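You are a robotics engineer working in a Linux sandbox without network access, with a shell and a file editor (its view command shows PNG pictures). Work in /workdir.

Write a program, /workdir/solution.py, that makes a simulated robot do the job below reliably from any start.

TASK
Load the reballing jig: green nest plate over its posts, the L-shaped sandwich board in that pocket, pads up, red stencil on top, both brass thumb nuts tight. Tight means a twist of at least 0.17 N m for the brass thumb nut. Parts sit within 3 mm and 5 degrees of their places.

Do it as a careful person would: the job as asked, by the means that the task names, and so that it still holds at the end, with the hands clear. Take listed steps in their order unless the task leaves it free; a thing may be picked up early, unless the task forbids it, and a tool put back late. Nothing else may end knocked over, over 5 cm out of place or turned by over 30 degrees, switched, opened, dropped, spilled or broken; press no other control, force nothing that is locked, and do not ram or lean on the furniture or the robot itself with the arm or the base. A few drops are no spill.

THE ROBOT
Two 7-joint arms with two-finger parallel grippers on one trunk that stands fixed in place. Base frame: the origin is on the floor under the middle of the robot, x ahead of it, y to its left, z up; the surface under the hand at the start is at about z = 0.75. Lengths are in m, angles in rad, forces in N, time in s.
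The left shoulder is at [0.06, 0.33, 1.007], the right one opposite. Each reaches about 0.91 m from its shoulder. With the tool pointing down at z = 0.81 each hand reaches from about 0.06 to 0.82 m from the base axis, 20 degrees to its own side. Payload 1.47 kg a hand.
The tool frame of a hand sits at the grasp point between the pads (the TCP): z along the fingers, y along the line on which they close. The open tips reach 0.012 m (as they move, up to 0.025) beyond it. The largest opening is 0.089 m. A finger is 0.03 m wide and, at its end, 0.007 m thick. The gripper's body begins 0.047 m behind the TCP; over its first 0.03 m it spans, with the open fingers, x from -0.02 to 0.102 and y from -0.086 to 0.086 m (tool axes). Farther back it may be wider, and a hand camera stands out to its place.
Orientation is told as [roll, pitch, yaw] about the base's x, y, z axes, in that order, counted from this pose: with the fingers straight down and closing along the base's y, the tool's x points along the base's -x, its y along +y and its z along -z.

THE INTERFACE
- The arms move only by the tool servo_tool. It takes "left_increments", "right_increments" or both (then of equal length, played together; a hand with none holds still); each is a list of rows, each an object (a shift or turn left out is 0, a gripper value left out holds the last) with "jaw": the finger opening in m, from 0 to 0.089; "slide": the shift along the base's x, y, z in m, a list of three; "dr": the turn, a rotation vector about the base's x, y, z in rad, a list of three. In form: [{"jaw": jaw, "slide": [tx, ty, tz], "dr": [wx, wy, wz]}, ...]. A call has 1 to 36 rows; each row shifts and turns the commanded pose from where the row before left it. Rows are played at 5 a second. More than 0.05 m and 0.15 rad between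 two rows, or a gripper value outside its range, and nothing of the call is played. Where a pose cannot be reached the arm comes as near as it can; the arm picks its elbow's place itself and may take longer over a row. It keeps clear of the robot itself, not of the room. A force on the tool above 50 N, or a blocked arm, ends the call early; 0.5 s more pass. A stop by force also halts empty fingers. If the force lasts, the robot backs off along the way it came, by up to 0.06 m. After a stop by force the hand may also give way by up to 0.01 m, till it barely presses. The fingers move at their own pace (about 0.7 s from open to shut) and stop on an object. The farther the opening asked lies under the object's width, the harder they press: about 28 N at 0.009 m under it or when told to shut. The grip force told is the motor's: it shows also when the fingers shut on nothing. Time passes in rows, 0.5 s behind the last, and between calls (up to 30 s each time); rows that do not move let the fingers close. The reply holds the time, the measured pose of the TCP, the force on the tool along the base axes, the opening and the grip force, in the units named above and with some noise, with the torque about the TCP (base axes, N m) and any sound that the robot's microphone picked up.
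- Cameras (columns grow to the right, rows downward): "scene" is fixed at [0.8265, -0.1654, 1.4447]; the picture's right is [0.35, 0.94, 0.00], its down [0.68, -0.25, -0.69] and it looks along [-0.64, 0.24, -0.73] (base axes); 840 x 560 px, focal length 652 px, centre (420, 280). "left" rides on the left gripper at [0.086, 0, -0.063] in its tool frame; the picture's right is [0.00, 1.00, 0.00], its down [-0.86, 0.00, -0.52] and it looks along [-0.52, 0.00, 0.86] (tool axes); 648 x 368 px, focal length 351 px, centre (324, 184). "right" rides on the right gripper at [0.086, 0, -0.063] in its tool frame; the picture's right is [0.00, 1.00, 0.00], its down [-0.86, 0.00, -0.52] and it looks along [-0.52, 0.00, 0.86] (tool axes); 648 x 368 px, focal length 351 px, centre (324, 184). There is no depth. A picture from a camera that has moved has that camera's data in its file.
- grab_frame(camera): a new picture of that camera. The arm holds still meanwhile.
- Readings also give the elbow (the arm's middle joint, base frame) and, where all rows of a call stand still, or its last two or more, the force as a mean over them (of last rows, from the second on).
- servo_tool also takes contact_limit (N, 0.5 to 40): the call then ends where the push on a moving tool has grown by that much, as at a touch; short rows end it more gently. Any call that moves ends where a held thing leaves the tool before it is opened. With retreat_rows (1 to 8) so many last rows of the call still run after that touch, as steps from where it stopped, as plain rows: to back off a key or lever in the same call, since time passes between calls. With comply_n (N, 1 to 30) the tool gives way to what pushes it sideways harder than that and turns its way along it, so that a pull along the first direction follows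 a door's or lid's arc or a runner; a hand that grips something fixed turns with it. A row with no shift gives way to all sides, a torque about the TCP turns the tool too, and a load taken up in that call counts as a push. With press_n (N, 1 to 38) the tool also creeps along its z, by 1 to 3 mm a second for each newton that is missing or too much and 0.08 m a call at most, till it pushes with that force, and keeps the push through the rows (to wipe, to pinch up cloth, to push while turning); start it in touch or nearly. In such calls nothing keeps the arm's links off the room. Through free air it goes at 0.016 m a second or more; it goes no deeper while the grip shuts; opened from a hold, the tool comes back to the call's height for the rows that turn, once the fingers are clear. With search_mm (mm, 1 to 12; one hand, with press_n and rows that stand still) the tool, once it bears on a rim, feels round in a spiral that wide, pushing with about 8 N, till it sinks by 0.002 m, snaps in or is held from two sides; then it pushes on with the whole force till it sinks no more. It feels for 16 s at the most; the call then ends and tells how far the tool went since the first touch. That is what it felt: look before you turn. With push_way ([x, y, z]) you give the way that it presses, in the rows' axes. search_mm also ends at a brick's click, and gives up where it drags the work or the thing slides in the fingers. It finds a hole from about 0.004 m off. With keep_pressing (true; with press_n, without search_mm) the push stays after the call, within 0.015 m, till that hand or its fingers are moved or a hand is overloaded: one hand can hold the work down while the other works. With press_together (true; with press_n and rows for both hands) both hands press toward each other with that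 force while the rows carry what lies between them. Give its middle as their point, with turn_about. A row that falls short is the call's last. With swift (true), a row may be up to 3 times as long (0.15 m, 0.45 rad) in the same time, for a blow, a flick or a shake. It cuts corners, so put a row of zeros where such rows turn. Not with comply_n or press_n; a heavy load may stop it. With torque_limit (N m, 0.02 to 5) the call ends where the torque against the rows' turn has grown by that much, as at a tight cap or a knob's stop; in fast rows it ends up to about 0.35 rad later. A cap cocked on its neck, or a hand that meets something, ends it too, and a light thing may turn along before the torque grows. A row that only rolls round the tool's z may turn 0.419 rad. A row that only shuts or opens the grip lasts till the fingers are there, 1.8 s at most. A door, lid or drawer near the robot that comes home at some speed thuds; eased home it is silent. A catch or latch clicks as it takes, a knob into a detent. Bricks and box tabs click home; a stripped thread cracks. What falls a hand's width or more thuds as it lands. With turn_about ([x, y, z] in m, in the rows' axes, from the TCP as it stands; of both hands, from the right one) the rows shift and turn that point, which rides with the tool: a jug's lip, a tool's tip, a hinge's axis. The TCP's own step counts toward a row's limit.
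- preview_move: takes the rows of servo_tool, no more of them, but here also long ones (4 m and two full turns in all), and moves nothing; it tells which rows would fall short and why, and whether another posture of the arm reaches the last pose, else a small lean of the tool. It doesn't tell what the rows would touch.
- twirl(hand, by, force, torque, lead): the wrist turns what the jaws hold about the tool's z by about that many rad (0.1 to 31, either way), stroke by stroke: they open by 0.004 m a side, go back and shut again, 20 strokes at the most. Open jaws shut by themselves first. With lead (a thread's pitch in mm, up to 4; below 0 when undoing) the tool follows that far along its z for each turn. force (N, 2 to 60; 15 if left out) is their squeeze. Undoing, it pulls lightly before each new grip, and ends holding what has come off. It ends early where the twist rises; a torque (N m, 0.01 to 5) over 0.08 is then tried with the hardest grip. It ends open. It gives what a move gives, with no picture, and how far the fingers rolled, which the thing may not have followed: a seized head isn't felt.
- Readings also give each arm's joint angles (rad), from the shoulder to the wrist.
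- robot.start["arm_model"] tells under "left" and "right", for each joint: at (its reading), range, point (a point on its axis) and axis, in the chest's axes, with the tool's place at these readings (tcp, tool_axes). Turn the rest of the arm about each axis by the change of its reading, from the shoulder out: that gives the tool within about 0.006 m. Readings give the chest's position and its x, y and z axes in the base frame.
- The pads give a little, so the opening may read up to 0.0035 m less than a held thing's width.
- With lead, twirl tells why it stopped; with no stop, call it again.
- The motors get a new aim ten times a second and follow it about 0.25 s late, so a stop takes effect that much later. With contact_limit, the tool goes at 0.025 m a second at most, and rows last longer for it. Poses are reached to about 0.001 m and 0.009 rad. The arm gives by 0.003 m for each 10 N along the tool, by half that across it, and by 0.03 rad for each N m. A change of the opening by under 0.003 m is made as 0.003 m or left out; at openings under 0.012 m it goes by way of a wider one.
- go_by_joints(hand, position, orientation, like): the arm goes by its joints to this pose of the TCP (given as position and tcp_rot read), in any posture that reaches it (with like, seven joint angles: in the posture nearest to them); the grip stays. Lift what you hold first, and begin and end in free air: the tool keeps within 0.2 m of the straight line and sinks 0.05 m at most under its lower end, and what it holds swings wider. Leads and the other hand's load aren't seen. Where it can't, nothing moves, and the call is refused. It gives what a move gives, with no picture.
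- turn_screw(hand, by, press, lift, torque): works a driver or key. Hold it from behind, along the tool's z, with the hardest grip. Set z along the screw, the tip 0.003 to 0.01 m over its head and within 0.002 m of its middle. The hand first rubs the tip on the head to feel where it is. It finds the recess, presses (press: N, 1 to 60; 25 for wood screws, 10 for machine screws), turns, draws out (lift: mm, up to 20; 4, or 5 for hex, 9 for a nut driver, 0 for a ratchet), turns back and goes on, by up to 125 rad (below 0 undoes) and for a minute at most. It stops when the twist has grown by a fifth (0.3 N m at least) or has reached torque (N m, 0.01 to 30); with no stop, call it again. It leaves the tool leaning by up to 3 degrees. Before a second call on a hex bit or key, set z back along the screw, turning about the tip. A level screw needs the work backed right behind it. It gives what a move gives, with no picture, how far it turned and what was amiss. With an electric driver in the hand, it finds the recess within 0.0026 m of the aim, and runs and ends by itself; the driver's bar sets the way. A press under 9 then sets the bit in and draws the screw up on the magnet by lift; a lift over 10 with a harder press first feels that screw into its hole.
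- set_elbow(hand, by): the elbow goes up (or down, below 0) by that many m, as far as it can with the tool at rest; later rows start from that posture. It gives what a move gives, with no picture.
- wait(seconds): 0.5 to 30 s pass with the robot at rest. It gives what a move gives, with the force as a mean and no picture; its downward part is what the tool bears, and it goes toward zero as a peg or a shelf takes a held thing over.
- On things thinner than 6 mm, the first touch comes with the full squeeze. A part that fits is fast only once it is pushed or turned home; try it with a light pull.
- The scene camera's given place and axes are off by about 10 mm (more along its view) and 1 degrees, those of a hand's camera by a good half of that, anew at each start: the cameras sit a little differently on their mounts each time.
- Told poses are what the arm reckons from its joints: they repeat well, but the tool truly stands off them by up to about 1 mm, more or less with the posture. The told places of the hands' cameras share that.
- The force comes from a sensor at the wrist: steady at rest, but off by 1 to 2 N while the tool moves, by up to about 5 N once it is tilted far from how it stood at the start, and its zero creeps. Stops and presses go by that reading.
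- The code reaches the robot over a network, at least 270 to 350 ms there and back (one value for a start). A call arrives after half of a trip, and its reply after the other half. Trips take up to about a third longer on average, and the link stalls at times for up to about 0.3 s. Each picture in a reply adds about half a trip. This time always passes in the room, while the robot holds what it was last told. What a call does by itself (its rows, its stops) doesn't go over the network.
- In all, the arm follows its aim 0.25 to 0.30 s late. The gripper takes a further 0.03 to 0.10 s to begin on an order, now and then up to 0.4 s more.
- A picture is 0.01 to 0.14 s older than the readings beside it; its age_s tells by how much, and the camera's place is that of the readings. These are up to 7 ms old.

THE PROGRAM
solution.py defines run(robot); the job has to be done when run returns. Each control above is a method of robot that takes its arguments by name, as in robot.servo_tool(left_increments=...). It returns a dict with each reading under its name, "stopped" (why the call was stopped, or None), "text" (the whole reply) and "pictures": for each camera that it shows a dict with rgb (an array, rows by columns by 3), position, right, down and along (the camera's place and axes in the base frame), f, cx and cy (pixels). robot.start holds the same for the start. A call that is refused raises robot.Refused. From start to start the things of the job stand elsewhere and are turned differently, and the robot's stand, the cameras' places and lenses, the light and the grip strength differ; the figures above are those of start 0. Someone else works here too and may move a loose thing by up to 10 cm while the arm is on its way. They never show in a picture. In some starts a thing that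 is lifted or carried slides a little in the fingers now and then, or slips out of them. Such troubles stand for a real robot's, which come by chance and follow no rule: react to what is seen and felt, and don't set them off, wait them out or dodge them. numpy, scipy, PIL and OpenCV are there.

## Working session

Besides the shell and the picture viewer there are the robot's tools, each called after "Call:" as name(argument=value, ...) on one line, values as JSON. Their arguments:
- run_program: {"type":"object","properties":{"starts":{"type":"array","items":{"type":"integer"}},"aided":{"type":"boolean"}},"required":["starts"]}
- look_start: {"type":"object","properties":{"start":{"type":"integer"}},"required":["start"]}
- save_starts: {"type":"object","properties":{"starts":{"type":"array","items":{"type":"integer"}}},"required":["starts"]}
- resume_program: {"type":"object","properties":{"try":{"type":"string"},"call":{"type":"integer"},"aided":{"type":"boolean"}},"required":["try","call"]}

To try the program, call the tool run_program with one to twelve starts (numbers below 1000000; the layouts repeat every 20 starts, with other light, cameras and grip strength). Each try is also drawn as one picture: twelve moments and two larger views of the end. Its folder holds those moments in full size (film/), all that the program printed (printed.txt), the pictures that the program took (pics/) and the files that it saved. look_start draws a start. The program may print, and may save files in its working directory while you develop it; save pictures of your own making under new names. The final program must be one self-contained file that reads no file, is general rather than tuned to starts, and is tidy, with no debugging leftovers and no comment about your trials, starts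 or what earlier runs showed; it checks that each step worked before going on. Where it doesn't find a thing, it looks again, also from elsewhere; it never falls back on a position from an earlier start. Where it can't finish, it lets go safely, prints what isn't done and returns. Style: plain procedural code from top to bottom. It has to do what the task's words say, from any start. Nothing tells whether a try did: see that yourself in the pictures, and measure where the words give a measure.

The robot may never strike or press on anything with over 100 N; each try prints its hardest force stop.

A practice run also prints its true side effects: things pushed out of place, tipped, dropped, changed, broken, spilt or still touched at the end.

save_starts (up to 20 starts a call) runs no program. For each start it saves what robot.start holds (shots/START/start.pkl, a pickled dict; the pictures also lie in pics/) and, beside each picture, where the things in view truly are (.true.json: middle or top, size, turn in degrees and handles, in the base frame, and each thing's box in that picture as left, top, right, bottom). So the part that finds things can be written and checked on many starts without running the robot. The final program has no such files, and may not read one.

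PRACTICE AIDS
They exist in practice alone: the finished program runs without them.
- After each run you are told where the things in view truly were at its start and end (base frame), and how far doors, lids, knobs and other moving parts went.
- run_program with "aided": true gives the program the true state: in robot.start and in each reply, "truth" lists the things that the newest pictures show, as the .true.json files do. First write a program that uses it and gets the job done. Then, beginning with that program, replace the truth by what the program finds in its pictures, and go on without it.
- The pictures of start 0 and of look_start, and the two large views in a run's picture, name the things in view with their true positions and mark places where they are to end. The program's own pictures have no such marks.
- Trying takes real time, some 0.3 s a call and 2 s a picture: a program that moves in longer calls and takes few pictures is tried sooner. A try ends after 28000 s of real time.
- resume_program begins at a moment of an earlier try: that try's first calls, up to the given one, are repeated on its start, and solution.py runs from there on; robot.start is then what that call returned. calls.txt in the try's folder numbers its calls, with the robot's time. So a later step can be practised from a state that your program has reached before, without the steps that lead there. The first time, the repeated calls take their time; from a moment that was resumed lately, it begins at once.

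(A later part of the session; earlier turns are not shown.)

View /workdir/v/a.png

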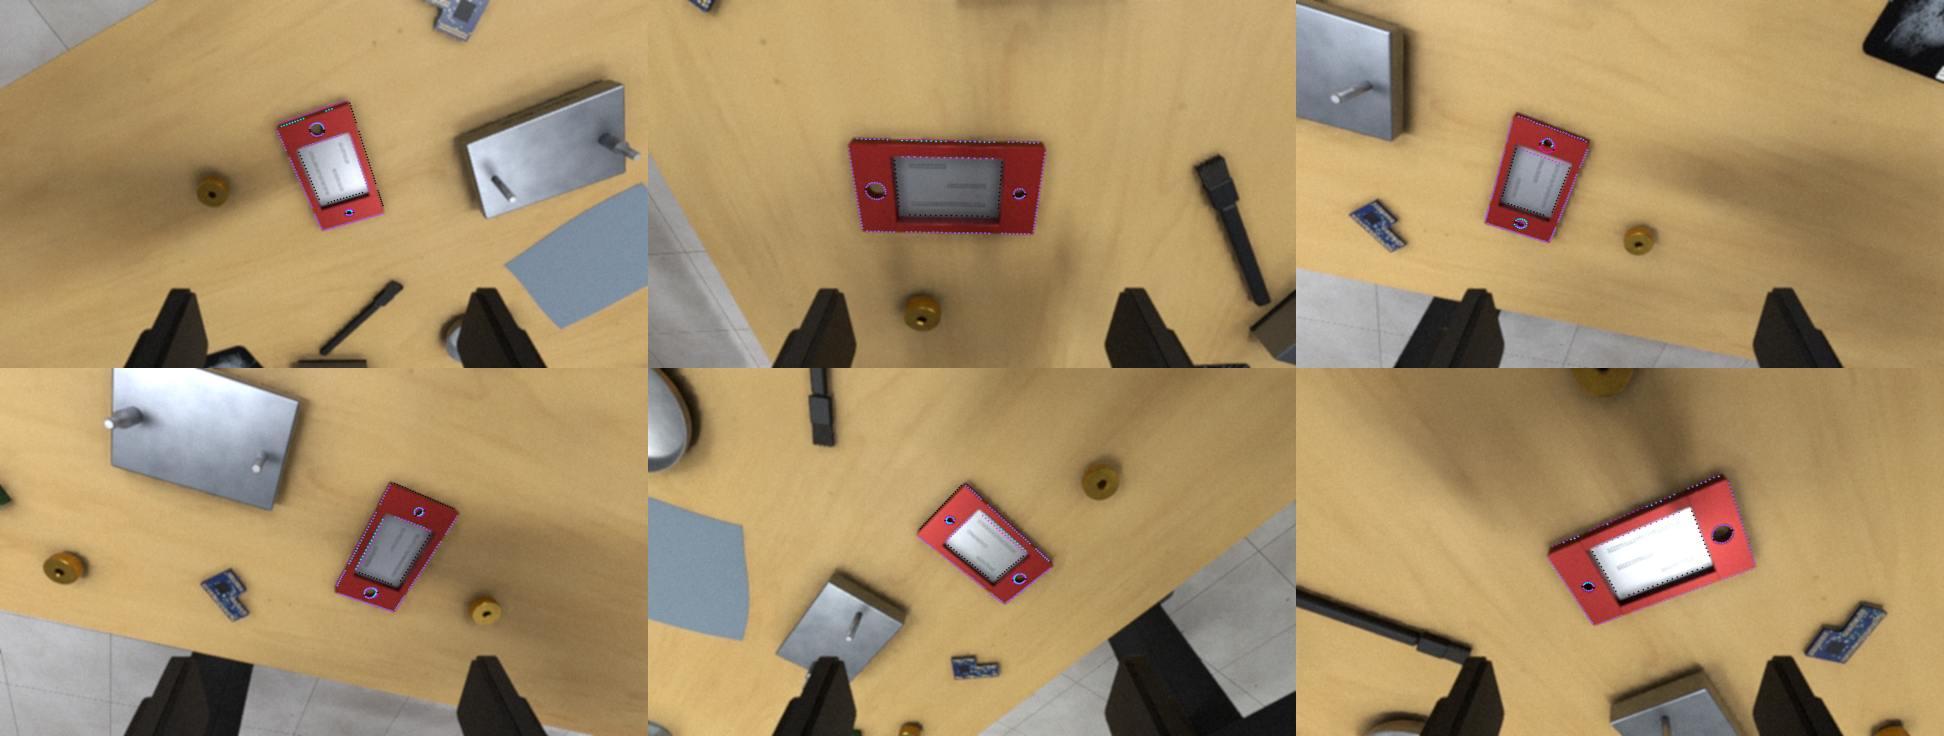

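```bash
cd /workdir && ls && wc -l src/* && cat build.sh ed.py && cat src/a_geom.py src/b_vision.py
```

```text
base.py
build.sh
cal2.pkl
d.sh
dbg.py
dev.py
e1.py
e2.py
e3.py
ed.py
fit0.py
h1.py
h2.py
h3.py
h4.py
h5.py
lib.py
lint.py
m.py
pics
runs
s.sh
shots
slip.py
solution.py
src
src_v1
src_v2
src_v3
src_v4
start0
t1.py
t10.py
t11.py
t12.py
t13.py
t14.py
t15.py
t16.py
t17.py
t18.py
t19.py
t2.py
t20.py
t21.py
t22.py
t23.py
t24.py
t3.py
t4.py
t5.py
t6.py
t7.py
t8.py
t9.py
v
x1.py
  141 src/a_geom.py
  356 src/b_vision.py
  157 src/c_motion.py
  112 src/d_look.py
  202 src/e_find.py
  398 src/f_handle.py
  303 src/g_load.py
 1669 total
#!/bin/bash
cd /workdir
if [ "$1" = final ]; then cat src/*.py | grep -v '^ *DEBUG' > solution.py; else cat src/*.py dbg.py dev.py $1 > solution.py; fi
python -c "import ast;ast.parse(open('solution.py').read())" && python -m pyflakes solution.py 2>/dev/null; wc -l solution.py
def sub(path, old, new, count=1):
    s=open('src/'+path).read()
    assert s.count(old)>=1, (path, old)
    assert count!=1 or s.count(old)==1, (path, old, s.count(old))
    open('src/'+path,'w').write(s.replace(old,new))
def cut(path, start, end, new):
    s=open('src/'+path).read()
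    i=s.index(start); j=s.index(end,i) if end else len(s)
    open('src/'+path,'w').write(s[:i]+new+s[j:])
a,b,c,d,e,f,g='a_geom.py b_vision.py c_motion.py d_look.py e_find.py f_handle.py g_load.py'.split()
"""Load the reballing jig: nest plate, sandwich board, stencil, then two thumb nuts.

Things are found by colour and measured by fitting their known outlines to the
edges in the pictures. Poses are 4 x 4 matrices in the base frame. A thing's own
frame lies in the middle of its underside, with x toward its large hole, thick
post or wide end. A hand's frame lies at its TCP, with z up along the fingers, y
along their closing line and the camera on the -x side.
"""
import math
from itertools import product

import cv2
import numpy as np
from scipy.ndimage import map_coordinates
from scipy.spatial.transform import Rotation

HANDS = ("left", "right")
SIDE = {"left": 1, "right": -1}
TABLE = 0.75
SHOULDER = {"left": np.array([0.06, 0.33, 1.007]), "right": np.array([0.06, -0.33, 1.007])}
CAMERA_ON_HAND = np.array([-0.086, 0.0, 0.063])

# Length, width and height of each kind of thing, and other measures of the kit.
SIZE = {"jig": (0.106, 0.074, 0.018), "nest": (0.100, 0.056, 0.011),
        "board": (0.046, 0.030, 0.0046), "stencil": (0.100, 0.056, 0.008),
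        "nut": (0.024, 0.024, 0.014)}
# The boxes that each kind of thing is made of, as two corners in mm.
SOLIDS = {"jig": [(-53, -37, 0, 53, 37, 18), (34, -5, 0, 44, 5, 47), (-43, -4, 0, -35, 4, 47)],
          "nest": [(-50, -28, 0, 50, 28, 6.2), (29, -28, 0, 50, 28, 11), (-50, -28, 0, -29, 28, 11),
                   (-25.5, 15.5, 0, 25.5, 17.5, 8.2), (23.5, -17.5, 0, 25.5, 17.5, 8.2),
                   (-3.5, -17.5, 0, 25.5, -15.5, 8.2), (-3.5, -17.5, 0, -1.5, -3.5, 8.2),
                   (-25.5, -5.5, 0, -1.5, -3.5, 8.2), (-25.5, -5.5, 0, -23.5, 17.5, 8.2)],
          "board": [(-23, -3, 0, 23, 15, 4.6), (-1, -15, 0, 23, 0, 4.6)],
          "stencil": [(-50, -28, 0, 50, 28, 8)],
          "nut": [(-12, -12, 4.5, 12, 12, 14), (-7, -7, 0, 7, 7, 4.5)]}
# The height of the middle of what the fingers grip, in each kind's frame.
MIDDLE = {"jig": 0.009, "nest": 0.0055, "board": 0.0023, "stencil": 0.004, "nut": 0.00925}
POST_X = 0.039
POST_TOP = 0.047
# Where each thing belongs, in the jig's frame.
SEAT = {"jig": (0, 0, 0), "nest": (0, 0, 0.018), "board": (0, 0, 0.024), "stencil": (0, 0, 0.029),
        "nut 1": (POST_X, 0, 0.037), "nut 2": (-POST_X, 0, 0.037)}

state = {}


# ---------------------------------------------------------------- geometry

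def frame(position=(0, 0, 0), turn=(0, 0, 0)):
    """The pose with this position and rotation vector."""
    pose = np.eye(4)
    pose[:3, :3] = Rotation.from_rotvec(turn).as_matrix()
    pose[:3, 3] = position
    return pose


def level(x, y, z, yaw):
    return frame((x, y, z), (0, 0, yaw))


def shifted(pose, shift):
    return frame(shift) @ pose


def apply(pose, points):
    return np.asarray(points) @ pose[:3, :3].T + pose[:3, 3]


def between(a, b):
    """Pose b as seen from pose a."""
    return np.linalg.inv(a) @ b


def turn_of(pose):
    return Rotation.from_matrix(pose[:3, :3]).as_rotvec()


def yaw_of(pose):
    return math.atan2(-pose[0, 1], pose[1, 1])


def tilt_of(pose):
    return math.acos(np.clip(pose[2, 2], -1, 1))


def wrap(angle):
    return (angle + math.pi) % (2 * math.pi) - math.pi


def gap(a, b):
    """The level distance between two poses."""
    return float(np.linalg.norm(a[:2, 3] - b[:2, 3]))


def at_height(pose, height):
    return shifted(pose, [0, 0, height - pose[2, 3]])


def kind_of(name):
    return name.split()[0]


def boxes_of(name, pose, margin=(0, 0, 0)):
    """A thing in this pose as boxes (pose, low corner, high corner), grown by a margin."""
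    return [(pose, solid[:3] - margin, solid[3:] + margin) for solid in np.array(SOLIDS[kind_of(name)]) / 1000]


def corners_of(name, pose):
    """A thing's outermost points: the corners of its boxes, or points round a nut's rims."""
    if kind_of(name) == "nut":
        return apply(pose, [(high[0] * math.cos(turn), high[0] * math.sin(turn), z)
                            for _, low, high in boxes_of(name, pose) for z in (low[2], high[2])
                            for turn in np.arange(16) * math.pi / 8])
    return apply(pose, [corner for _, low, high in boxes_of(name, pose) for corner in product(*zip(low, high))])


def crossing(starts, ways, box):
    """After how many of their ways these lines enter a box and leave it. One that misses it leaves first."""
    pose, low, high = box
    starts, ways = apply(np.linalg.inv(pose), starts), ways @ pose[:3, :3] + 1e-12
    a, b = (low - starts) / ways, (high - starts) / ways
    return np.minimum(a, b).max(axis=-1), np.maximum(a, b).min(axis=-1)


def covered(eye, points, boxes):
    """Which points have one of the boxes between them and the eye."""
    hidden = np.zeros(len(points), bool)
    for box in boxes:
        enter, leave = crossing(eye, points - eye, box)
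        hidden |= (enter < leave) & (enter > 0) & (enter < 0.99)
    return hidden


def room_under(points, up, boxes, floor=TABLE):
    """How far points can sink against the way up before one meets a box or the floor; below 0 if they must rise."""
    room = (points[:, 2].min() - floor) / up[2]
    for box in boxes:
        enter, leave = crossing(points, up, box)
        room = min(room, -leave[enter < leave].max(initial=-1))
    return room


# ---------------------------------------------------------------- outlines

def straight_edge(a, b, count, top, foot, margin=2.5):
    """Samples (x, y, outward normal, top z, foot z) in mm; the solid lies to the left of a -> b."""
    a, b = np.array(a, float), np.array(b, float)
    length = np.linalg.norm(b - a)
    way = (b - a) / length
    points = a + np.linspace(margin, length - margin, count)[:, None] * way
    return np.c_[points, np.tile([way[1], -way[0], top, foot], (count, 1))]


def round_edge(x, radius, count, top, foot, side):
    angle = np.arange(count) * 2 * math.pi / count
    normal = np.c_[np.cos(angle), np.sin(angle)]
    return np.c_[radius * normal + [x, 0], side * normal, np.tile([top, foot], (count, 1))]


def polygon_edges(corners, spacing, top, foot, margin):
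    ends = zip(corners, corners[1:] + corners[:1])
    return [straight_edge(a, b, round(math.dist(a, b) / spacing), top, foot, margin) for a, b in ends]


def plate_edges(top, middle_top, middle_width):
    edges = [round_edge(39, 5.3, 24, top, top, -1), round_edge(-39, 3.3, 16, top, top, -1)]
    for s in (1, -1):
        x, y, middle = s * 49.6, s * 27.65, s * middle_width / 2
        edges += [straight_edge((x, -y), (x, y), 24, top, 0.3),
                  straight_edge((x, y), (s * 29, y), 8, top, 0.3),
                  straight_edge((-s * 29, y), (-x, y), 8, top, 0.3),
                  straight_edge((s * 29, middle), (-s * 29, middle), 20, middle_top, 0.3, 5)]
    return edges


def make_outlines():
    window = polygon_edges([(-29, -21), (-29, 21), (29, 21), (29, -21)], 3.6, 7.9, math.nan, 6)
    edges = {
        "jig": polygon_edges([(-52.3, -36.6), (52.3, -36.6), (52.3, 36.6), (-52.3, 36.6)], 2.6, 17.5, 17.0, 4),
        "nest": plate_edges(10.9, 6.2, 54.3),
        "stencil": plate_edges(7.9, 7.9, 55.2) + window,
        "board": polygon_edges([(-23, -3), (-1, -3), (-1, -15), (23, -15), (23, 15), (-23, 15)], 1.5, 4.6, 2.0, 2.0),
        "nut": [round_edge(0, 3.7, 24, 14, 14, -1), round_edge(0, 11.75, 60, 13.8, 4.5, 1)],
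        "nut from below": [round_edge(0, 3.7, 24, 0, 0, -1), round_edge(0, 11.75, 60, 4.7, 14, 1)],
    }
    return {kind: np.vstack(parts) * [1e-3, 1e-3, 1, 1, 1e-3, 1e-3] for kind, parts in edges.items()}


def slopes(rings):
    return [(tilt * math.cos(way), tilt * math.sin(way), 0) for tilt, count in rings
            for way in np.arange(count) * 2 * math.pi / count]


OUTLINE = make_outlines()
# The part of the board's face by whose pads it is known: half its length and width, and the L within that.
FACE, FACE_STEP = np.array([0.022, 0.014]), 0.0004
ON_FACE = np.float32([[x > 0 or y > -2 for x in np.linspace(-22, 22, 111)] for y in np.linspace(-14, 14, 71)])
# Slopes to try for a thing that has fallen, as rotation vectors; a nut may lie any way up.
SLOPES = slopes(((0, 1), (0.3, 6), (0.6, 12), (0.9, 16)))
NUT_SLOPES = slopes(((0, 1), (0.4, 6), (0.8, 10), (1.2, 12), (1.57, 16), (2.1, 10), (2.6, 6), (math.pi, 1)))
WOOD = np.array([190, 160, 106], np.float32)
# Mixes of red, green and blue that are high on a thing and low on what lies round it.
MIX = {"jig": (-0.5, 0, 0.5), "nest": (-0.643, 1, -0.357), "stencil": (0.643, -1, 0.357),
       "board": (-0.26, -0.51, 0.47), "nut": (0, 0.66, -1), "bright": (0.13, 0.13, 0.13)}
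# How far a fit may shift and turn a thing about its own axes.
LYING = np.array([0.05, 0.05, 1e-6, 1e-6, 1e-6, 0.5])
LEVEL = np.array([0.05, 0.05, 0.003, 1e-6, 1e-6, 0.5])
LOOSE = np.array([0.05, 0.05, 0.02, 0.2, 0.2, 0.5])
SHIFTED = np.array([0.003, 0.003, 0.003, 1e-6, 1e-6, 0.02])


# ---------------------------------------------------------------- pictures

def make_view(camera, picture):
    """A picture with its colours scaled so that the bench always looks the same."""
    rgb = picture["rgb"].astype(np.float32)
    few = rgb[::3, ::3].reshape(-1, 3) + 1
    r, g, b = few.T
    wood = (r > 60) & (g > 0.62 * r) & (g < 0.99 * r) & (b > 0.35 * g) & (b < 0.82 * g)
    if wood.mean() > 0.05:
        rgb = rgb * (WOOD / np.median(few[wood], axis=0))
    axes = np.array([picture["right"], picture["down"], picture["along"]]).T
    told = frame(picture["position"], Rotation.from_matrix(axes).as_rotvec())
    return {"camera": camera, "rgb": rgb, "told": told, "f": picture["f"], "layers": {}, "covers": [],
            "centre": np.array([picture["cx"], picture["cy"]]) - 0.5}


def camera_pose(view):
    return view["told"] @ state["camera error"][view["camera"]]


def colour_mask(view, kind):
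    rgb = cv2.GaussianBlur(view["rgb"], (0, 0), 0.8)
    r, g, b = np.moveaxis(rgb / (rgb.mean(axis=2, keepdims=True) + 10), 2, 0)
    green = g - 0.643 * r - 0.357 * b
    mask = {"nest": green > 0.18,
            "stencil": green < -0.35,
            "board": (b - np.maximum(r, g) > 0.16) & (green < 0.18),
            "nut": (0.66 * g - b > 0.14) & (green > -0.35) & (green < 0.18) & (r > g - 0.1),
            "bench": (0.66 * g - b < 0.14) & (abs(green) < 0.15) & (b - r < -0.33),
            "jig": (b - r > -0.15) & (b - r < 0.35) & (abs(green) < 0.1) & (rgb.mean(axis=2) > 45)}[kind]
    return mask.astype(np.uint8)


def layer(view, name, mask=False, fill=1):
    """One mix of a view's colours, or a colour mask, with dark spots up to fill pixels wide filled in."""
    key = name, mask, fill
    if key not in view["layers"]:
        image = np.float32(colour_mask(view, name)) if mask else view["rgb"] @ np.float32(MIX[name])
        brush = cv2.getStructuringElement(cv2.MORPH_ELLIPSE, (fill, fill))
        view["layers"][key] = cv2.morphologyEx(cv2.GaussianBlur(image, (0, 0), 0.8), cv2.MORPH_CLOSE, brush)
    return view["layers"][key]


def sample(image, pixels):
    return map_coordinates(image, [pixels[..., 1], pixels[..., 0]], order=1, mode="nearest")


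def project(view, points):
    """Pixels of points that are given in the camera's frame."""
    return points[:, :2] / np.maximum(points[:, 2:], 1e-3) * view["f"] + view["centre"]


def on_plane(view, pixels, plane):
    """Where the rays through these pixels meet the x-y plane of a pose, in that pose's frame."""
    camera = between(plane, camera_pose(view))
    rays = np.c_[(pixels - view["centre"]) / view["f"], np.ones(len(pixels))] @ camera[:3, :3].T
    return camera[:2, 3] - rays[:, :2] * camera[2, 3] / np.minimum(rays[:, 2:], -1e-3)


def along_ray(view, pose, height):
    """A pose moved along the camera's line of sight to this height."""
    ray = pose[:3, 3] - camera_pose(view)[:3, 3]
    return shifted(pose, ray * (height - pose[2, 3]) / ray[2])


def pixels_per_metre(view, pose):
    return view["f"] / max(math.dist(camera_pose(view)[:3, 3], pose[:3, 3]), 0.08)


def find_edges(view, kind, pose, reach, covers=()):
    """Search across the projected outline, up to reach pixels, for the thing's edge."""
    camera = camera_pose(view)
    to_camera = between(camera, pose)
    eye = between(pose, camera)[:3, 3]
    below = kind == "nut" and eye[2] < MIDDLE["nut"]
    outline = OUTLINE["nut from below" if below else kind]
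    outward = np.c_[outline[:, 2:4], np.zeros(len(outline))]
    facing = ((eye[:2] - outline[:, :2]) * outline[:, 2:4]).sum(axis=1)
    wall_seen = facing > 0
    points = np.c_[outline[:, :2], np.where(wall_seen, np.nan_to_num(outline[:, 5]), outline[:, 4])]
    pixels = project(view, apply(to_camera, points))
    along = project(view, apply(to_camera, points + 1e-4 * np.cross([0, 0, 1], outward))) - pixels
    along /= np.linalg.norm(along, axis=1)[:, None] + 1e-12
    normal = np.c_[-along[:, 1], along[:, 0]] * (-1 if below else 1)
    rows, columns = view["rgb"].shape[:2]
    seen = (pixels > 4).all(axis=1) & (pixels < [columns - 5, rows - 5]).all(axis=1)
    seen &= ~covered(camera[:3, 3], apply(pose, points), view["covers"] + list(covers))
    if kind in ("nest", "stencil") and view["camera"] in HANDS:
        # Walls that are seen at a graze, and those of the window, are too dark to show their foot.
        seen &= ~(wall_seen & ((facing < 0.22 * eye[2]) | np.isnan(outline[:, 5])))

    steps = np.arange(-reach - 1, reach + 1.01, 0.5)
    grid = (pixels[:, None, None] + normal[:, None, None] * steps[None, None, :, None]
            + along[:, None, None] * np.array([-1.5, 0, 1.5])[None, :, None, None])
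    pad_rows = int(0.005 * view["f"] / max(to_camera[2, 3], 0.08)) | 1 if kind == "board" else 1
    profile = sample(layer(view, kind, fill=pad_rows), grid).mean(axis=1)
    if kind == "nut":
        bore = np.hypot(outline[:, 0], outline[:, 1]) < 0.006
        profile[bore] = sample(layer(view, "bright"), grid[bore]).mean(axis=1)
        # The rim shows no edge where the collar lies in line with it.
        seen &= bore | np.greater(*crossing(eye, points - eye, boxes_of(kind, np.eye(4))[1]))
    mask = layer(view, kind, True, pad_rows)
    inside, outside = (sample(mask, grid[:, 1, 2:-2] + way * normal[:, None]) for way in (-2, 2.5))
    drop, steps = profile[:, :-2] - profile[:, 2:], steps[1:-1]
    before, peak, after = drop[:, :-2], drop[:, 1:-1], drop[:, 2:]
    merit = np.where((peak >= before) & (peak >= after), peak, 0) * np.exp(-0.5 * (steps[1:-1] / reach) ** 2)
    merit *= (0.15 + inside) * (1.15 - outside)
    best = np.arange(len(outline)), merit.argmax(axis=1)
    bend = np.minimum(before[best] - 2 * peak[best] + after[best], -1e-6)
    offset = steps[1:-1][best[1]] + 0.25 * (before[best] - after[best]) / bend
    found = seen & (merit[best] > 0) & (peak[best] > 2.0)
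    offset = np.where(found, offset, 0)
    return {"points": points, "normal": normal, "pixels": pixels + normal * offset[:, None],
            "offset": offset, "seen": seen, "found": found}


def edge_errors(view, pose, edges):
    """Pixel errors of the found edges, and their change with the thing's and the camera's pose."""
    found = edges["found"]
    points, normal = edges["points"][found], edges["normal"][found]
    to_camera = between(camera_pose(view), pose)
    ahead = apply(to_camera, points)
    error = ((project(view, ahead) - edges["pixels"][found]) * normal).sum(axis=1)
    slope = np.c_[normal, -(normal * ahead[:, :2]).sum(axis=1) / ahead[:, 2]] * view["f"] / ahead[:, 2:]
    own = slope @ to_camera[:3, :3]
    return error, np.c_[own, np.cross(points, own)], -np.c_[slope, np.cross(ahead, slope)]


def fit(views, kind, guess, freedom=LYING, reaches=(10, 5, 3, 2.5), covers=()):
    """Fit a thing's outline to one or more views. Gives the pose and the share of its outline that agrees."""
    freedom = freedom * [1, 1, 1, 1, 1, 1e-6 if kind == "nut" else 1]
    slack = 0.00035 * pixels_per_metre(views[0], guess)
    change, pose = np.zeros(6), guess
    for reach in reaches:
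        seen = [(view, find_edges(view, kind, pose, reach, covers)) for view in views]
        for _ in range(4):
            error, slope, _ = map(np.concatenate, zip(*(edge_errors(view, pose, edges) for view, edges in seen)))
            weighted = slope.T / (1 + (error / max(0.5, slack, reach / 5)) ** 2)
            change -= np.linalg.solve(weighted @ slope + np.diag(freedom ** -2.0),
                                      weighted @ error + change / freedom ** 2)
            pose = guess @ frame(change[:3], change[3:])
    seen = [find_edges(view, kind, pose, 3, covers) for view in views]
    agreed = sum((edges["found"] & (abs(edges["offset"]) < max(1.3, 2 * slack))).sum() for edges in seen)
    return pose, agreed / sum(max(edges["seen"].sum(), 30) for edges in seen)


def best_fit(fits):
    return max(fits, key=lambda item: item[1], default=(None, 0))


def face_image(view, pose, half, step):
    """The log of the brightness on the plane of the board's face, up to half (x, y) from its middle."""
    corner = between(camera_pose(view), pose @ frame((-half[0], -half[1], SIZE["board"][2])))
    lens = np.array([[view["f"], 0, view["centre"][0]], [0, view["f"], view["centre"][1]], [0, 0, 1]])
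    size = [round(2 * reach / step) + 1 for reach in half]
    face = cv2.warpPerspective(layer(view, "bright"), lens @ (corner[:3, [0, 1, 3]] * [step, step, 1]), size,
                               flags=cv2.INTER_LINEAR | cv2.WARP_INVERSE_MAP, borderMode=cv2.BORDER_REPLICATE)
    return np.log(2 + face)


def pad_pattern(view, pose):
    """The fine pattern on the board's top face as a view shows it, with light and shade taken out."""
    face = face_image(view, pose, FACE, FACE_STEP)
    fine = face - cv2.GaussianBlur(face * ON_FACE, (0, 0), 5) / (cv2.GaussianBlur(ON_FACE, (0, 0), 5) + 1e-9)
    fine = cv2.GaussianBlur(fine * ON_FACE, (0, 0), 0.7) * ON_FACE
    return fine.ravel() / (np.linalg.norm(fine) + 1e-9)


def match_pads(view, guess, reach):
    """Slide a pose up to reach along its face to where the pads match best. Gives the match and the pose."""
    step = 2 * FACE_STEP
    pattern = cv2.GaussianBlur(state["pads"].reshape(ON_FACE.shape), (0, 0), 1.5)[::2, ::2]
    image = face_image(view, guess, FACE + reach, step)
    image = cv2.GaussianBlur(image - cv2.GaussianBlur(image, (0, 0), 2.5), (0, 0), 0.7)
    _, match, _, place = cv2.minMaxLoc(cv2.matchTemplate(image, pattern, cv2.TM_CCOEFF_NORMED))
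    return match, guess @ frame((place[0] * step - reach, place[1] * step - reach, 0))


def fit_pads(view, guesses, reach=0.004):
    """Fit the board's pose by its pads as they were seen on the bench. Gives the pose and a share, as fit does."""
    eye = camera_pose(view)[:3, 3]
    matches = [match_pads(view, shifted(guess, depth * (guess[:3, 3] - eye)), reach)
               for guess in guesses for depth in ((0, -0.05, 0.05) if len(guesses) < 10 else (0,))]
    steps = np.diag([2e-4] * 3 + [1e-2] * 3)
    fits = []
    for _, pose in sorted(matches, key=lambda item: -item[0])[:8]:
        for _ in range(12):
            changes = [pad_pattern(view, pose @ frame(*np.split(step, 2)))
                       - pad_pattern(view, pose @ frame(*np.split(-step, 2))) for step in steps]
            terms = np.c_[np.transpose(changes), state["pads"]]
            solved = np.linalg.lstsq(terms, -pad_pattern(view, pose), rcond=None)[0]
            pose = pose @ frame(*np.split(2 * steps @ solved[:6], 2))
        fits.append((pose, max(0, pad_pattern(view, pose) @ state["pads"]) ** 2.5))
    return best_fit(fits)


def triangulate(views, fits):
    """One pose and share from a fit in each view: turned like the best, and where the lines of sight meet."""
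    pose, share = best_fit(fits)
    good = [(camera_pose(view)[:3, 3], own[:3, 3]) for view, (own, agreed) in zip(views, fits) if agreed > share / 2]
    if len(good) < 2:
        return pose, share / 2
    across = [np.eye(3) - np.outer(point - eye, point - eye) / math.dist(point, eye) ** 2 for eye, point in good]
    place = np.linalg.solve(sum(across), sum(part @ eye for part, (eye, _) in zip(across, good)))
    return shifted(pose, place - pose[:3, 3]), share


def blobs(view, kind, height):
    """The patches of a kind's colour: each one's contour, and a level pose at its middle and this height."""
    scale = view["f"] / (camera_pose(view)[2, 3] - height) * 0.8
    brush = np.ones((max(3, int(0.004 * scale) | 1),) * 2, np.uint8)
    mask = cv2.morphologyEx(colour_mask(view, kind), cv2.MORPH_OPEN if kind == "jig" else cv2.MORPH_CLOSE, brush)
    traced = cv2.findContours(mask, cv2.RETR_EXTERNAL, cv2.CHAIN_APPROX_NONE)[0]
    contours = [contour[:, 0].astype(float) for contour in traced]
    return [(contour, level(*on_plane(view, contour, frame((0, 0, height))).mean(axis=0), height, 0))
            for contour in contours if len(contour) >= 20]


def lay_on(view, kind, contour, plane):
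    """The pose on a plane in which a thing would have this contour, and how badly its size agrees; or None."""
    length, width, top = SIZE[kind]
    ground = on_plane(view, contour, plane @ frame((0, 0, top * (1.0 if kind == "jig" else 0.6))))
    centre, sides, angle = cv2.minAreaRect(ground.astype(np.float32))
    if not (0.7 * length < max(sides) < 1.15 * length + 0.015 and 0.6 * width < min(sides) < 1.15 * width + 0.015):
        return None
    yaw = math.radians(angle) + (math.pi / 2 if sides[1] > sides[0] else 0)
    return math.hypot(max(sides) - length - top / 3, min(sides) - width - top / 3), plane @ level(*centre, 0, yaw)


def fit_turned(views, kind, guess, freedom):
    """The best fit among the turns that a thing's contour leaves open."""
    turns = {"nut": [0], "jig": [0], "board": np.arange(12) * math.pi / 6}.get(kind, [0, math.pi])
    span = 0.008 * pixels_per_metre(views[0], guess)
    reaches = (max(5, round(span)), max(4, round(span / 2)), 3, 2.5)
    return best_fit(fit(views, kind, guess @ level(0, 0, 0, turn), freedom, reaches) for turn in turns)


def detect(view, kind, height):
    """Every thing of this kind that a view shows lying level at this height, as (pose, share)."""
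    laid = [lay_on(view, kind, contour, middle) for contour, middle in blobs(view, kind, height)]
    fits = [fit_turned([view], kind, guess, LEVEL) for _, guess in filter(None, laid)]
    return [(along_ray(view, pose, height), share) for pose, share in fits]


def matched_blobs(views, kind):
    """The patches of a kind's colour that several views show, as (view, contour, level pose at the middle)."""
    patches = [(view, contour, middle) for view in views for contour, middle in blobs(view, kind, TABLE)]
    matched = []
    for view, contour, middle in patches:
        heights = TABLE + np.arange(0.002, 0.07, 0.002)
        misses = [sum(min([0.02] + [gap(along_ray(view, middle, height), along_ray(other, place, height))
                                    for seen_in, _, place in patches if seen_in is other]) for other in views)
                  for height in heights]
        if min(misses) < 0.03:
            matched.append((view, contour, along_ray(view, middle, heights[np.argmin(misses)])))
    return matched


def above_bench(kind, pose, share):
    """A fit, with its share lessened where it has the thing reach into the bench."""
    return pose, share - 100 * max(0, TABLE - 0.0015 - corners_of(kind, pose)[:, 2].min())


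def detect_askew(views, kind, covers):
    """The things of this kind that views from several sides show at any slope and height, as (pose, share).

    A slanting board is known by its pads. Till those have been seen it hasn't been lifted, and so it lies flat.
    """
    found, flat = [], kind == "board" and state["pads"] is None
    for view, contour, middle in matched_blobs(views, kind):
        planes = [middle @ frame(turn=slope) @ frame((0, 0, -MIDDLE[kind])) for slope in SLOPES]
        planes = [at_height(middle, TABLE)] if flat else planes
        laid = sorted(filter(None, (lay_on(view, kind, contour, plane) for plane in planes)), key=lambda item: item[0])
        if not laid or any(share > 0.8 and gap(pose, middle) < 0.015 for pose, share in found):
            continue
        if kind == "nut":
            guesses = [middle @ frame(turn=slope) @ frame((0, 0, -MIDDLE[kind])) for slope in NUT_SLOPES]
            fits = [fit(views, kind, guess, LOOSE, (8, 4, 2.5), covers) for guess in guesses]
            found.append(best_fit(above_bench(kind, pose, share) for pose, share in fits))
        elif kind == "board" and not flat:
            guesses = [plane @ level(0, 0, 0, yaw) for plane in planes for yaw in np.arange(48) * math.pi / 24]
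            pose, _ = fit_pads(view, guesses, 0.016)
            found.append(triangulate(views, [fit_pads(other, [pose], 0.008) for other in views]))
        else:
            found.append(best_fit(fit_turned(views, kind, guess, LYING if flat else LOOSE) for _, guess in laid[:12]))
    return found
```

```bash
cd /workdir && cat src/c_motion.py src/d_look.py
```

```text
# ---------------------------------------------------------------- moving

CARRY_HEIGHT = 0.84
CRUISE_HEIGHT = 0.90
WIDE_OPEN = 0.089
UP = np.array([0.0, 0.0, 1.0])
# Where the left hand waits, and other places from which it may get there by its joints.
PARKING = ((0.33, 0.42, 1.08), (0.38, 0.16, 0.97), (0.55, 0.33, 1.15))


def note(reply):
    state["reply"] = reply
    return reply


def reading(hand, name):
    return state["reply"][f"{hand}_{name}"]


def hand_pose(hand):
    """The hand's pose, in the frame that its own pictures are told in."""
    turn = Rotation.from_euler("xyz", reading(hand, "tcp_rot")).as_rotvec()
    return frame(reading(hand, "position") + state["offset"][hand], turn)


def tip_depth(opening):
    """How far the finger tips reach below the TCP."""
    return math.sqrt(0.055 ** 2 - (opening / 2 - 0.0095) ** 2) - 0.030


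def bearing(hand, pose):
    x, y = pose[:2, 3] - SHOULDER[hand][:2]
    return math.atan2(y, x)


def wrist_roll(hand, pose):
    """The last joint's angle that a pose needs, counted like the yaw."""
    return wrap(yaw_of(pose) - bearing(hand, pose) - math.pi)


def strain(hand, pose):
    """Near 0 for an easy pose of the arm; over 1 for one that it can't be trusted to reach."""
    x, y, z = apply(pose, [0, 0, 0.247]) - SHOULDER[hand]
    stretch = math.hypot(math.hypot(x, y) - 0.076, z)
    return max((stretch - 0.42) / 0.215, (0.48 - math.hypot(x, y)) / 0.25, abs(wrist_roll(hand, pose)) - 1.85, 0)


def play(hand, rows, **options):
    for first in range(0, len(rows), 36):
        reply = note(state["robot"].servo_tool(**{hand + "_increments": rows[first:first + 36]}, **options))
        if reply["stopped"]:
            break
    return reply


def move(hand, goal, opening=None, step=0.035, **options):
    """Go straight to a pose; the wrist turns the way round that keeps it within its range."""
    start = hand_pose(hand)
    roll = reading(hand, "joint angles")[6] * SIDE[hand]
    roll += wrap(wrist_roll(hand, start) - roll)
    swing = wrist_roll(hand, goal) - roll + bearing(hand, goal) - bearing(hand, start)
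    leans = [turn_of(level(0, 0, 0, -yaw_of(pose)) @ pose) for pose in (start, goal)]
    way = goal[:3, 3] - start[:3, 3]
    count = max(1, math.ceil(np.linalg.norm(way) / step), math.ceil(math.hypot(swing, math.dist(*leans)) / 0.13))
    turns = [level(0, 0, 0, yaw_of(start) + swing * part) @ frame(turn=leans[0] + (leans[1] - leans[0]) * part)
             for part in np.linspace(0, 1, count + 1)]
    rows = [{"slide": (way / count).tolist(), "dr": turn_of(b @ a.T).tolist()} for a, b in zip(turns, turns[1:])]
    if opening is not None:
        rows[0]["jaw"] = opening
    return play(hand, rows + [{"slide": [0, 0, 0]}], **options)


def align(hand, goal):
    """Go to a near pose and take out what the servo leaves over."""
    for _ in range(4):
        move(hand, goal, step=0.01)
        left_over = between(goal, hand_pose(hand))
        if np.linalg.norm(left_over[:2, 3]) < 0.0004 and np.linalg.norm(turn_of(left_over)) < 0.008:
            break


def rise(hand, by, step=0.02, up=UP, **options):
    count = max(1, math.ceil(abs(by) / step))
    return play(hand, [{"slide": (up * by / count).tolist()}] * count + [{"slide": [0, 0, 0]}], **options)


def lower(hand, height, force, step=0.002, up=UP):
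    """Go down to a height, or till something is touched. Gives the height reached."""
    rise(hand, (height - hand_pose(hand)[2, 3]) / up[2], step, up, contact_limit=force)
    return hand_pose(hand)[2, 3]


def set_opening(hand, opening):
    play(hand, [{"jaw": opening}])
    play(hand, [{"slide": [0, 0, 0]}])
    return reading(hand, "grip_width")


def park(hand):
    """Take a hand out of the way and out of the scene camera's view, with its arm in an easy posture."""
    if hand in state["parked"]:
        return
    here = hand_pose(hand)
    if here[2, 3] < CRUISE_HEIGHT:
        rise(hand, CRUISE_HEIGHT - here[2, 3])
    places = np.array(PARKING) * [1, SIDE[hand], 1]
    heading = bearing(hand, frame(places[0]))
    for place in places:
        move(hand, level(*place, bearing(hand, frame(place)) + math.pi))
        try:
            note(state["robot"].go_by_joints(hand=hand, position=places[0].tolist(),
                                             orientation=[0, 0, wrap(heading + math.pi)],
                                             like=[-SIDE[hand] * heading, -0.6, 0, 2.3, 0, 1.5, 0]))
            break
        except state["robot"].Refused:
            print(f"The {hand} arm can't unwind from here.")
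    else:
        move(hand, level(*places[0], heading + math.pi))
    state["parked"].add(hand)


def safe_height():
    """The height at which a hand, with what it holds, passes over the kit."""
    held = state["holding"]["name"] if state["holding"] else None
    top = max(corners_of(name, pose)[:, 2].max() for name, pose in state["things"].items() if name != held)
    return max(CARRY_HEIGHT, top + 0.035)


def pass_over(hand, goal, opening):
    """Go up, across and gently down to a pose. Tells whether nothing stopped the hand."""
    state["parked"].discard(hand)
    here = hand_pose(hand)
    height = safe_height() if state["holding"] or gap(here, goal) < 0.05 else CRUISE_HEIGHT
    if here[2, 3] < height - 0.005 and rise(hand, height - here[2, 3])["stopped"]:
        return False
    if move(hand, at_height(goal, max(height, goal[2, 3])), opening)["stopped"]:
        return False
    return goal[2, 3] > height - 0.001 or not move(hand, goal, step=0.005, contact_limit=10)["stopped"]


def is_at(hand, goal):
    left_over = between(goal, hand_pose(hand))
    return np.linalg.norm(left_over[:3, 3]) < 0.006 and np.linalg.norm(turn_of(left_over)) < 0.05


def travel(hand, goal, opening=None):
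    """Take a hand to a pose, with the other one out of the way. Tells whether it got there."""
    park(HANDS[hand == "left"])
    if not pass_over(hand, goal, opening):
        return False
    if is_at(hand, goal):
        return True
    print(f"The {hand} arm falls short; it starts anew from an easy posture.")
    park(hand)
    return pass_over(hand, goal, opening) and is_at(hand, goal)


# ---------------------------------------------------------------- looking

GRID_STEP = 0.004
BENCH_GRID = np.array([[(x, y, TABLE) for y in np.arange(-0.56, 0.56, GRID_STEP)]
                       for x in np.arange(0.12, 0.92, GRID_STEP)])
# The views for calibrating a hand's camera: the wrist's roll, the hand's height and its offset to the side.
CALIBRATION_VIEWS = ((2.4, 0.93, 0), (1.2, 0.85, 0), (0, 0.92, 0.06), (0, 0.92, -0.06),
                     (-1.2, 0.93, 0), (-2.4, 0.85, 0))


def look(camera):
    """A new view. What a hand's fingers hide is marked in it, and the bare bench that it shows is remembered."""
    view = make_view(camera, state["robot"].grab_frame(camera=camera)["pictures"][camera])
    if camera in HANDS:
        state["offset"][camera] += view["told"][:3, 3] - apply(hand_pose(camera), CAMERA_ON_HAND)
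        opening = reading(camera, "grip_width")
        for side in (1, -1):
            low, high = sorted(side * (opening / 2 + reach) for reach in (0.001, 0.03))
            view["covers"].append((hand_pose(camera), np.array([-0.017, low, -tip_depth(opening) - 0.001]),
                                   np.array([0.017, high, 0.05])))
        pixels = project(view, apply(np.linalg.inv(camera_pose(view)), BENCH_GRID.reshape(-1, 3)))
        inside = (pixels > 0).all(axis=1) & (pixels < view["rgb"].shape[1::-1]).all(axis=1)
        state["bare"] |= (inside & (sample(layer(view, "bench", True), pixels) > 0.9)).reshape(BENCH_GRID.shape[:2])
    return view


def seat_of(name):
    return state["things"]["jig"] @ frame(SEAT[name])


def top_of_stack():
    """The largest thing that is seen from above on the jig."""
    return [name for name in ("jig", "nest", "stencil") if name in state["loaded"]][-1]


def stack_covers(jig):
    """Boxes round the posts and the nuts on them."""
    nuts = [name for name in state["loaded"] if kind_of(name) == "nut"]
    return boxes_of("jig", jig)[1:] + [box for name in nuts for box in boxes_of(name, jig @ frame(SEAT[name]))]


def viewpoint(hand, target, height, yaw):
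    """The easiest pose near this yaw from which a hand's camera has the target well in sight."""
    back = 0.3 * (height - CARRY_HEIGHT)
    poses = [level(*target[:2, 3], height, yaw + turn) @ frame((-back, 0, 0)) for turn in (0, 0.35, -0.35, 0.7, -0.7)]
    for pull in np.arange(0, 0.3, 0.02):
        for pose in poses:
            toward = np.append(np.array([0.45, SHOULDER[hand][1] / 2]) - pose[:2, 3], 0)
            pose = shifted(pose, pull * toward / np.linalg.norm(toward))
            if strain(hand, pose) < 0.95:
                return pose
    return pose


def nearer_hand(pose):
    return min(HANDS, key=lambda hand: abs(math.dist(pose[:2, 3], SHOULDER[hand][:2]) - 0.45))


def calibrate(hand, limit):
    """Find how the hand's camera sits on its mount, from views of one plate that agree to within limit pixels."""
    name = min(("nest", "stencil"), key=lambda name: math.dist(state["things"][name][:2, 3], SHOULDER[hand][:2]))
    target, seen = state["things"][name], []
    for roll, height, aside in CALIBRATION_VIEWS:
        yaw = bearing(hand, target) + math.pi + roll
        travel(hand, viewpoint(hand, level(*target[:3, 3], yaw) @ frame((0, aside, 0)), height, yaw), WIDE_OPEN)
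        view = look(hand)
        pose, share = best_fit(fit([view], name, pose, LOOSE) for pose, _ in detect(view, name, target[2, 3]))
        if share < 0.6:
            return False
        if not seen:
            target = level(*pose[:2, 3], target[2, 3], yaw_of(pose))
        seen.append((view, find_edges(view, name, pose, 2.5)))

    spread = np.array([0.02] * 3 + [0.03] * 3 + [1.0] * 3)
    change, guess = np.zeros(9), target
    for tolerance in (20, 10, 5, 2, 1, 0.5, 0.5, 0.5):
        terms = [edge_errors(view, target, edges) for view, edges in seen]
        error = np.concatenate([term[0] for term in terms])
        slope = np.vstack([np.c_[by_camera, by_thing[:, [0, 1, 5]]] for _, by_thing, by_camera in terms])
        weighted = slope.T / (1 + (error / tolerance) ** 2)
        change -= np.linalg.solve(weighted @ slope + np.diag(spread ** -2.0), weighted @ error + change / spread ** 2)
        state["camera error"][hand] = frame(change[:3], change[3:6])
        target = guess @ level(change[6], change[7], 0, change[8])
    worst = max(np.median(abs(term[0])) for term in terms)
    print(f"The {hand} camera fits its views to {worst:.2f} px.")
    if worst > limit:
        state["camera error"][hand] = np.eye(4)
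        return False
    state["things"][name] = target
    return True


def thick_post_ahead(view, jig):
    """Above 0 where the post on the jig's +x side shows the edges of the thick shank."""
    camera = camera_pose(view)
    eye = between(jig, camera)[:3, 3]
    heights = np.linspace(0.021, 0.032, 12)
    vote = 0.0
    for side in (1, -1):
        foot = np.array([side * POST_X, 0, 0])
        across = np.cross(eye - foot, [0, 0, 1])
        across /= np.linalg.norm(across)
        offsets = np.arange(-0.007, 0.00701, 0.00025)
        points = foot + offsets[:, None, None] * across + heights[None, :, None] * np.array([0, 0, 1])
        pixels = project(view, apply(between(camera, jig), points.reshape(-1, 3)))
        profile = sample(layer(view, "bright"), pixels)
        steps = abs(np.gradient(np.log(profile.reshape(len(offsets), -1) + 5).mean(axis=1)))
        wide, narrow = (steps[abs(abs(offsets) - radius) < 0.0007].mean() for radius in (0.005, 0.003))
        vote += side * (wide - narrow) / (wide + narrow + 0.002)
    return vote
```

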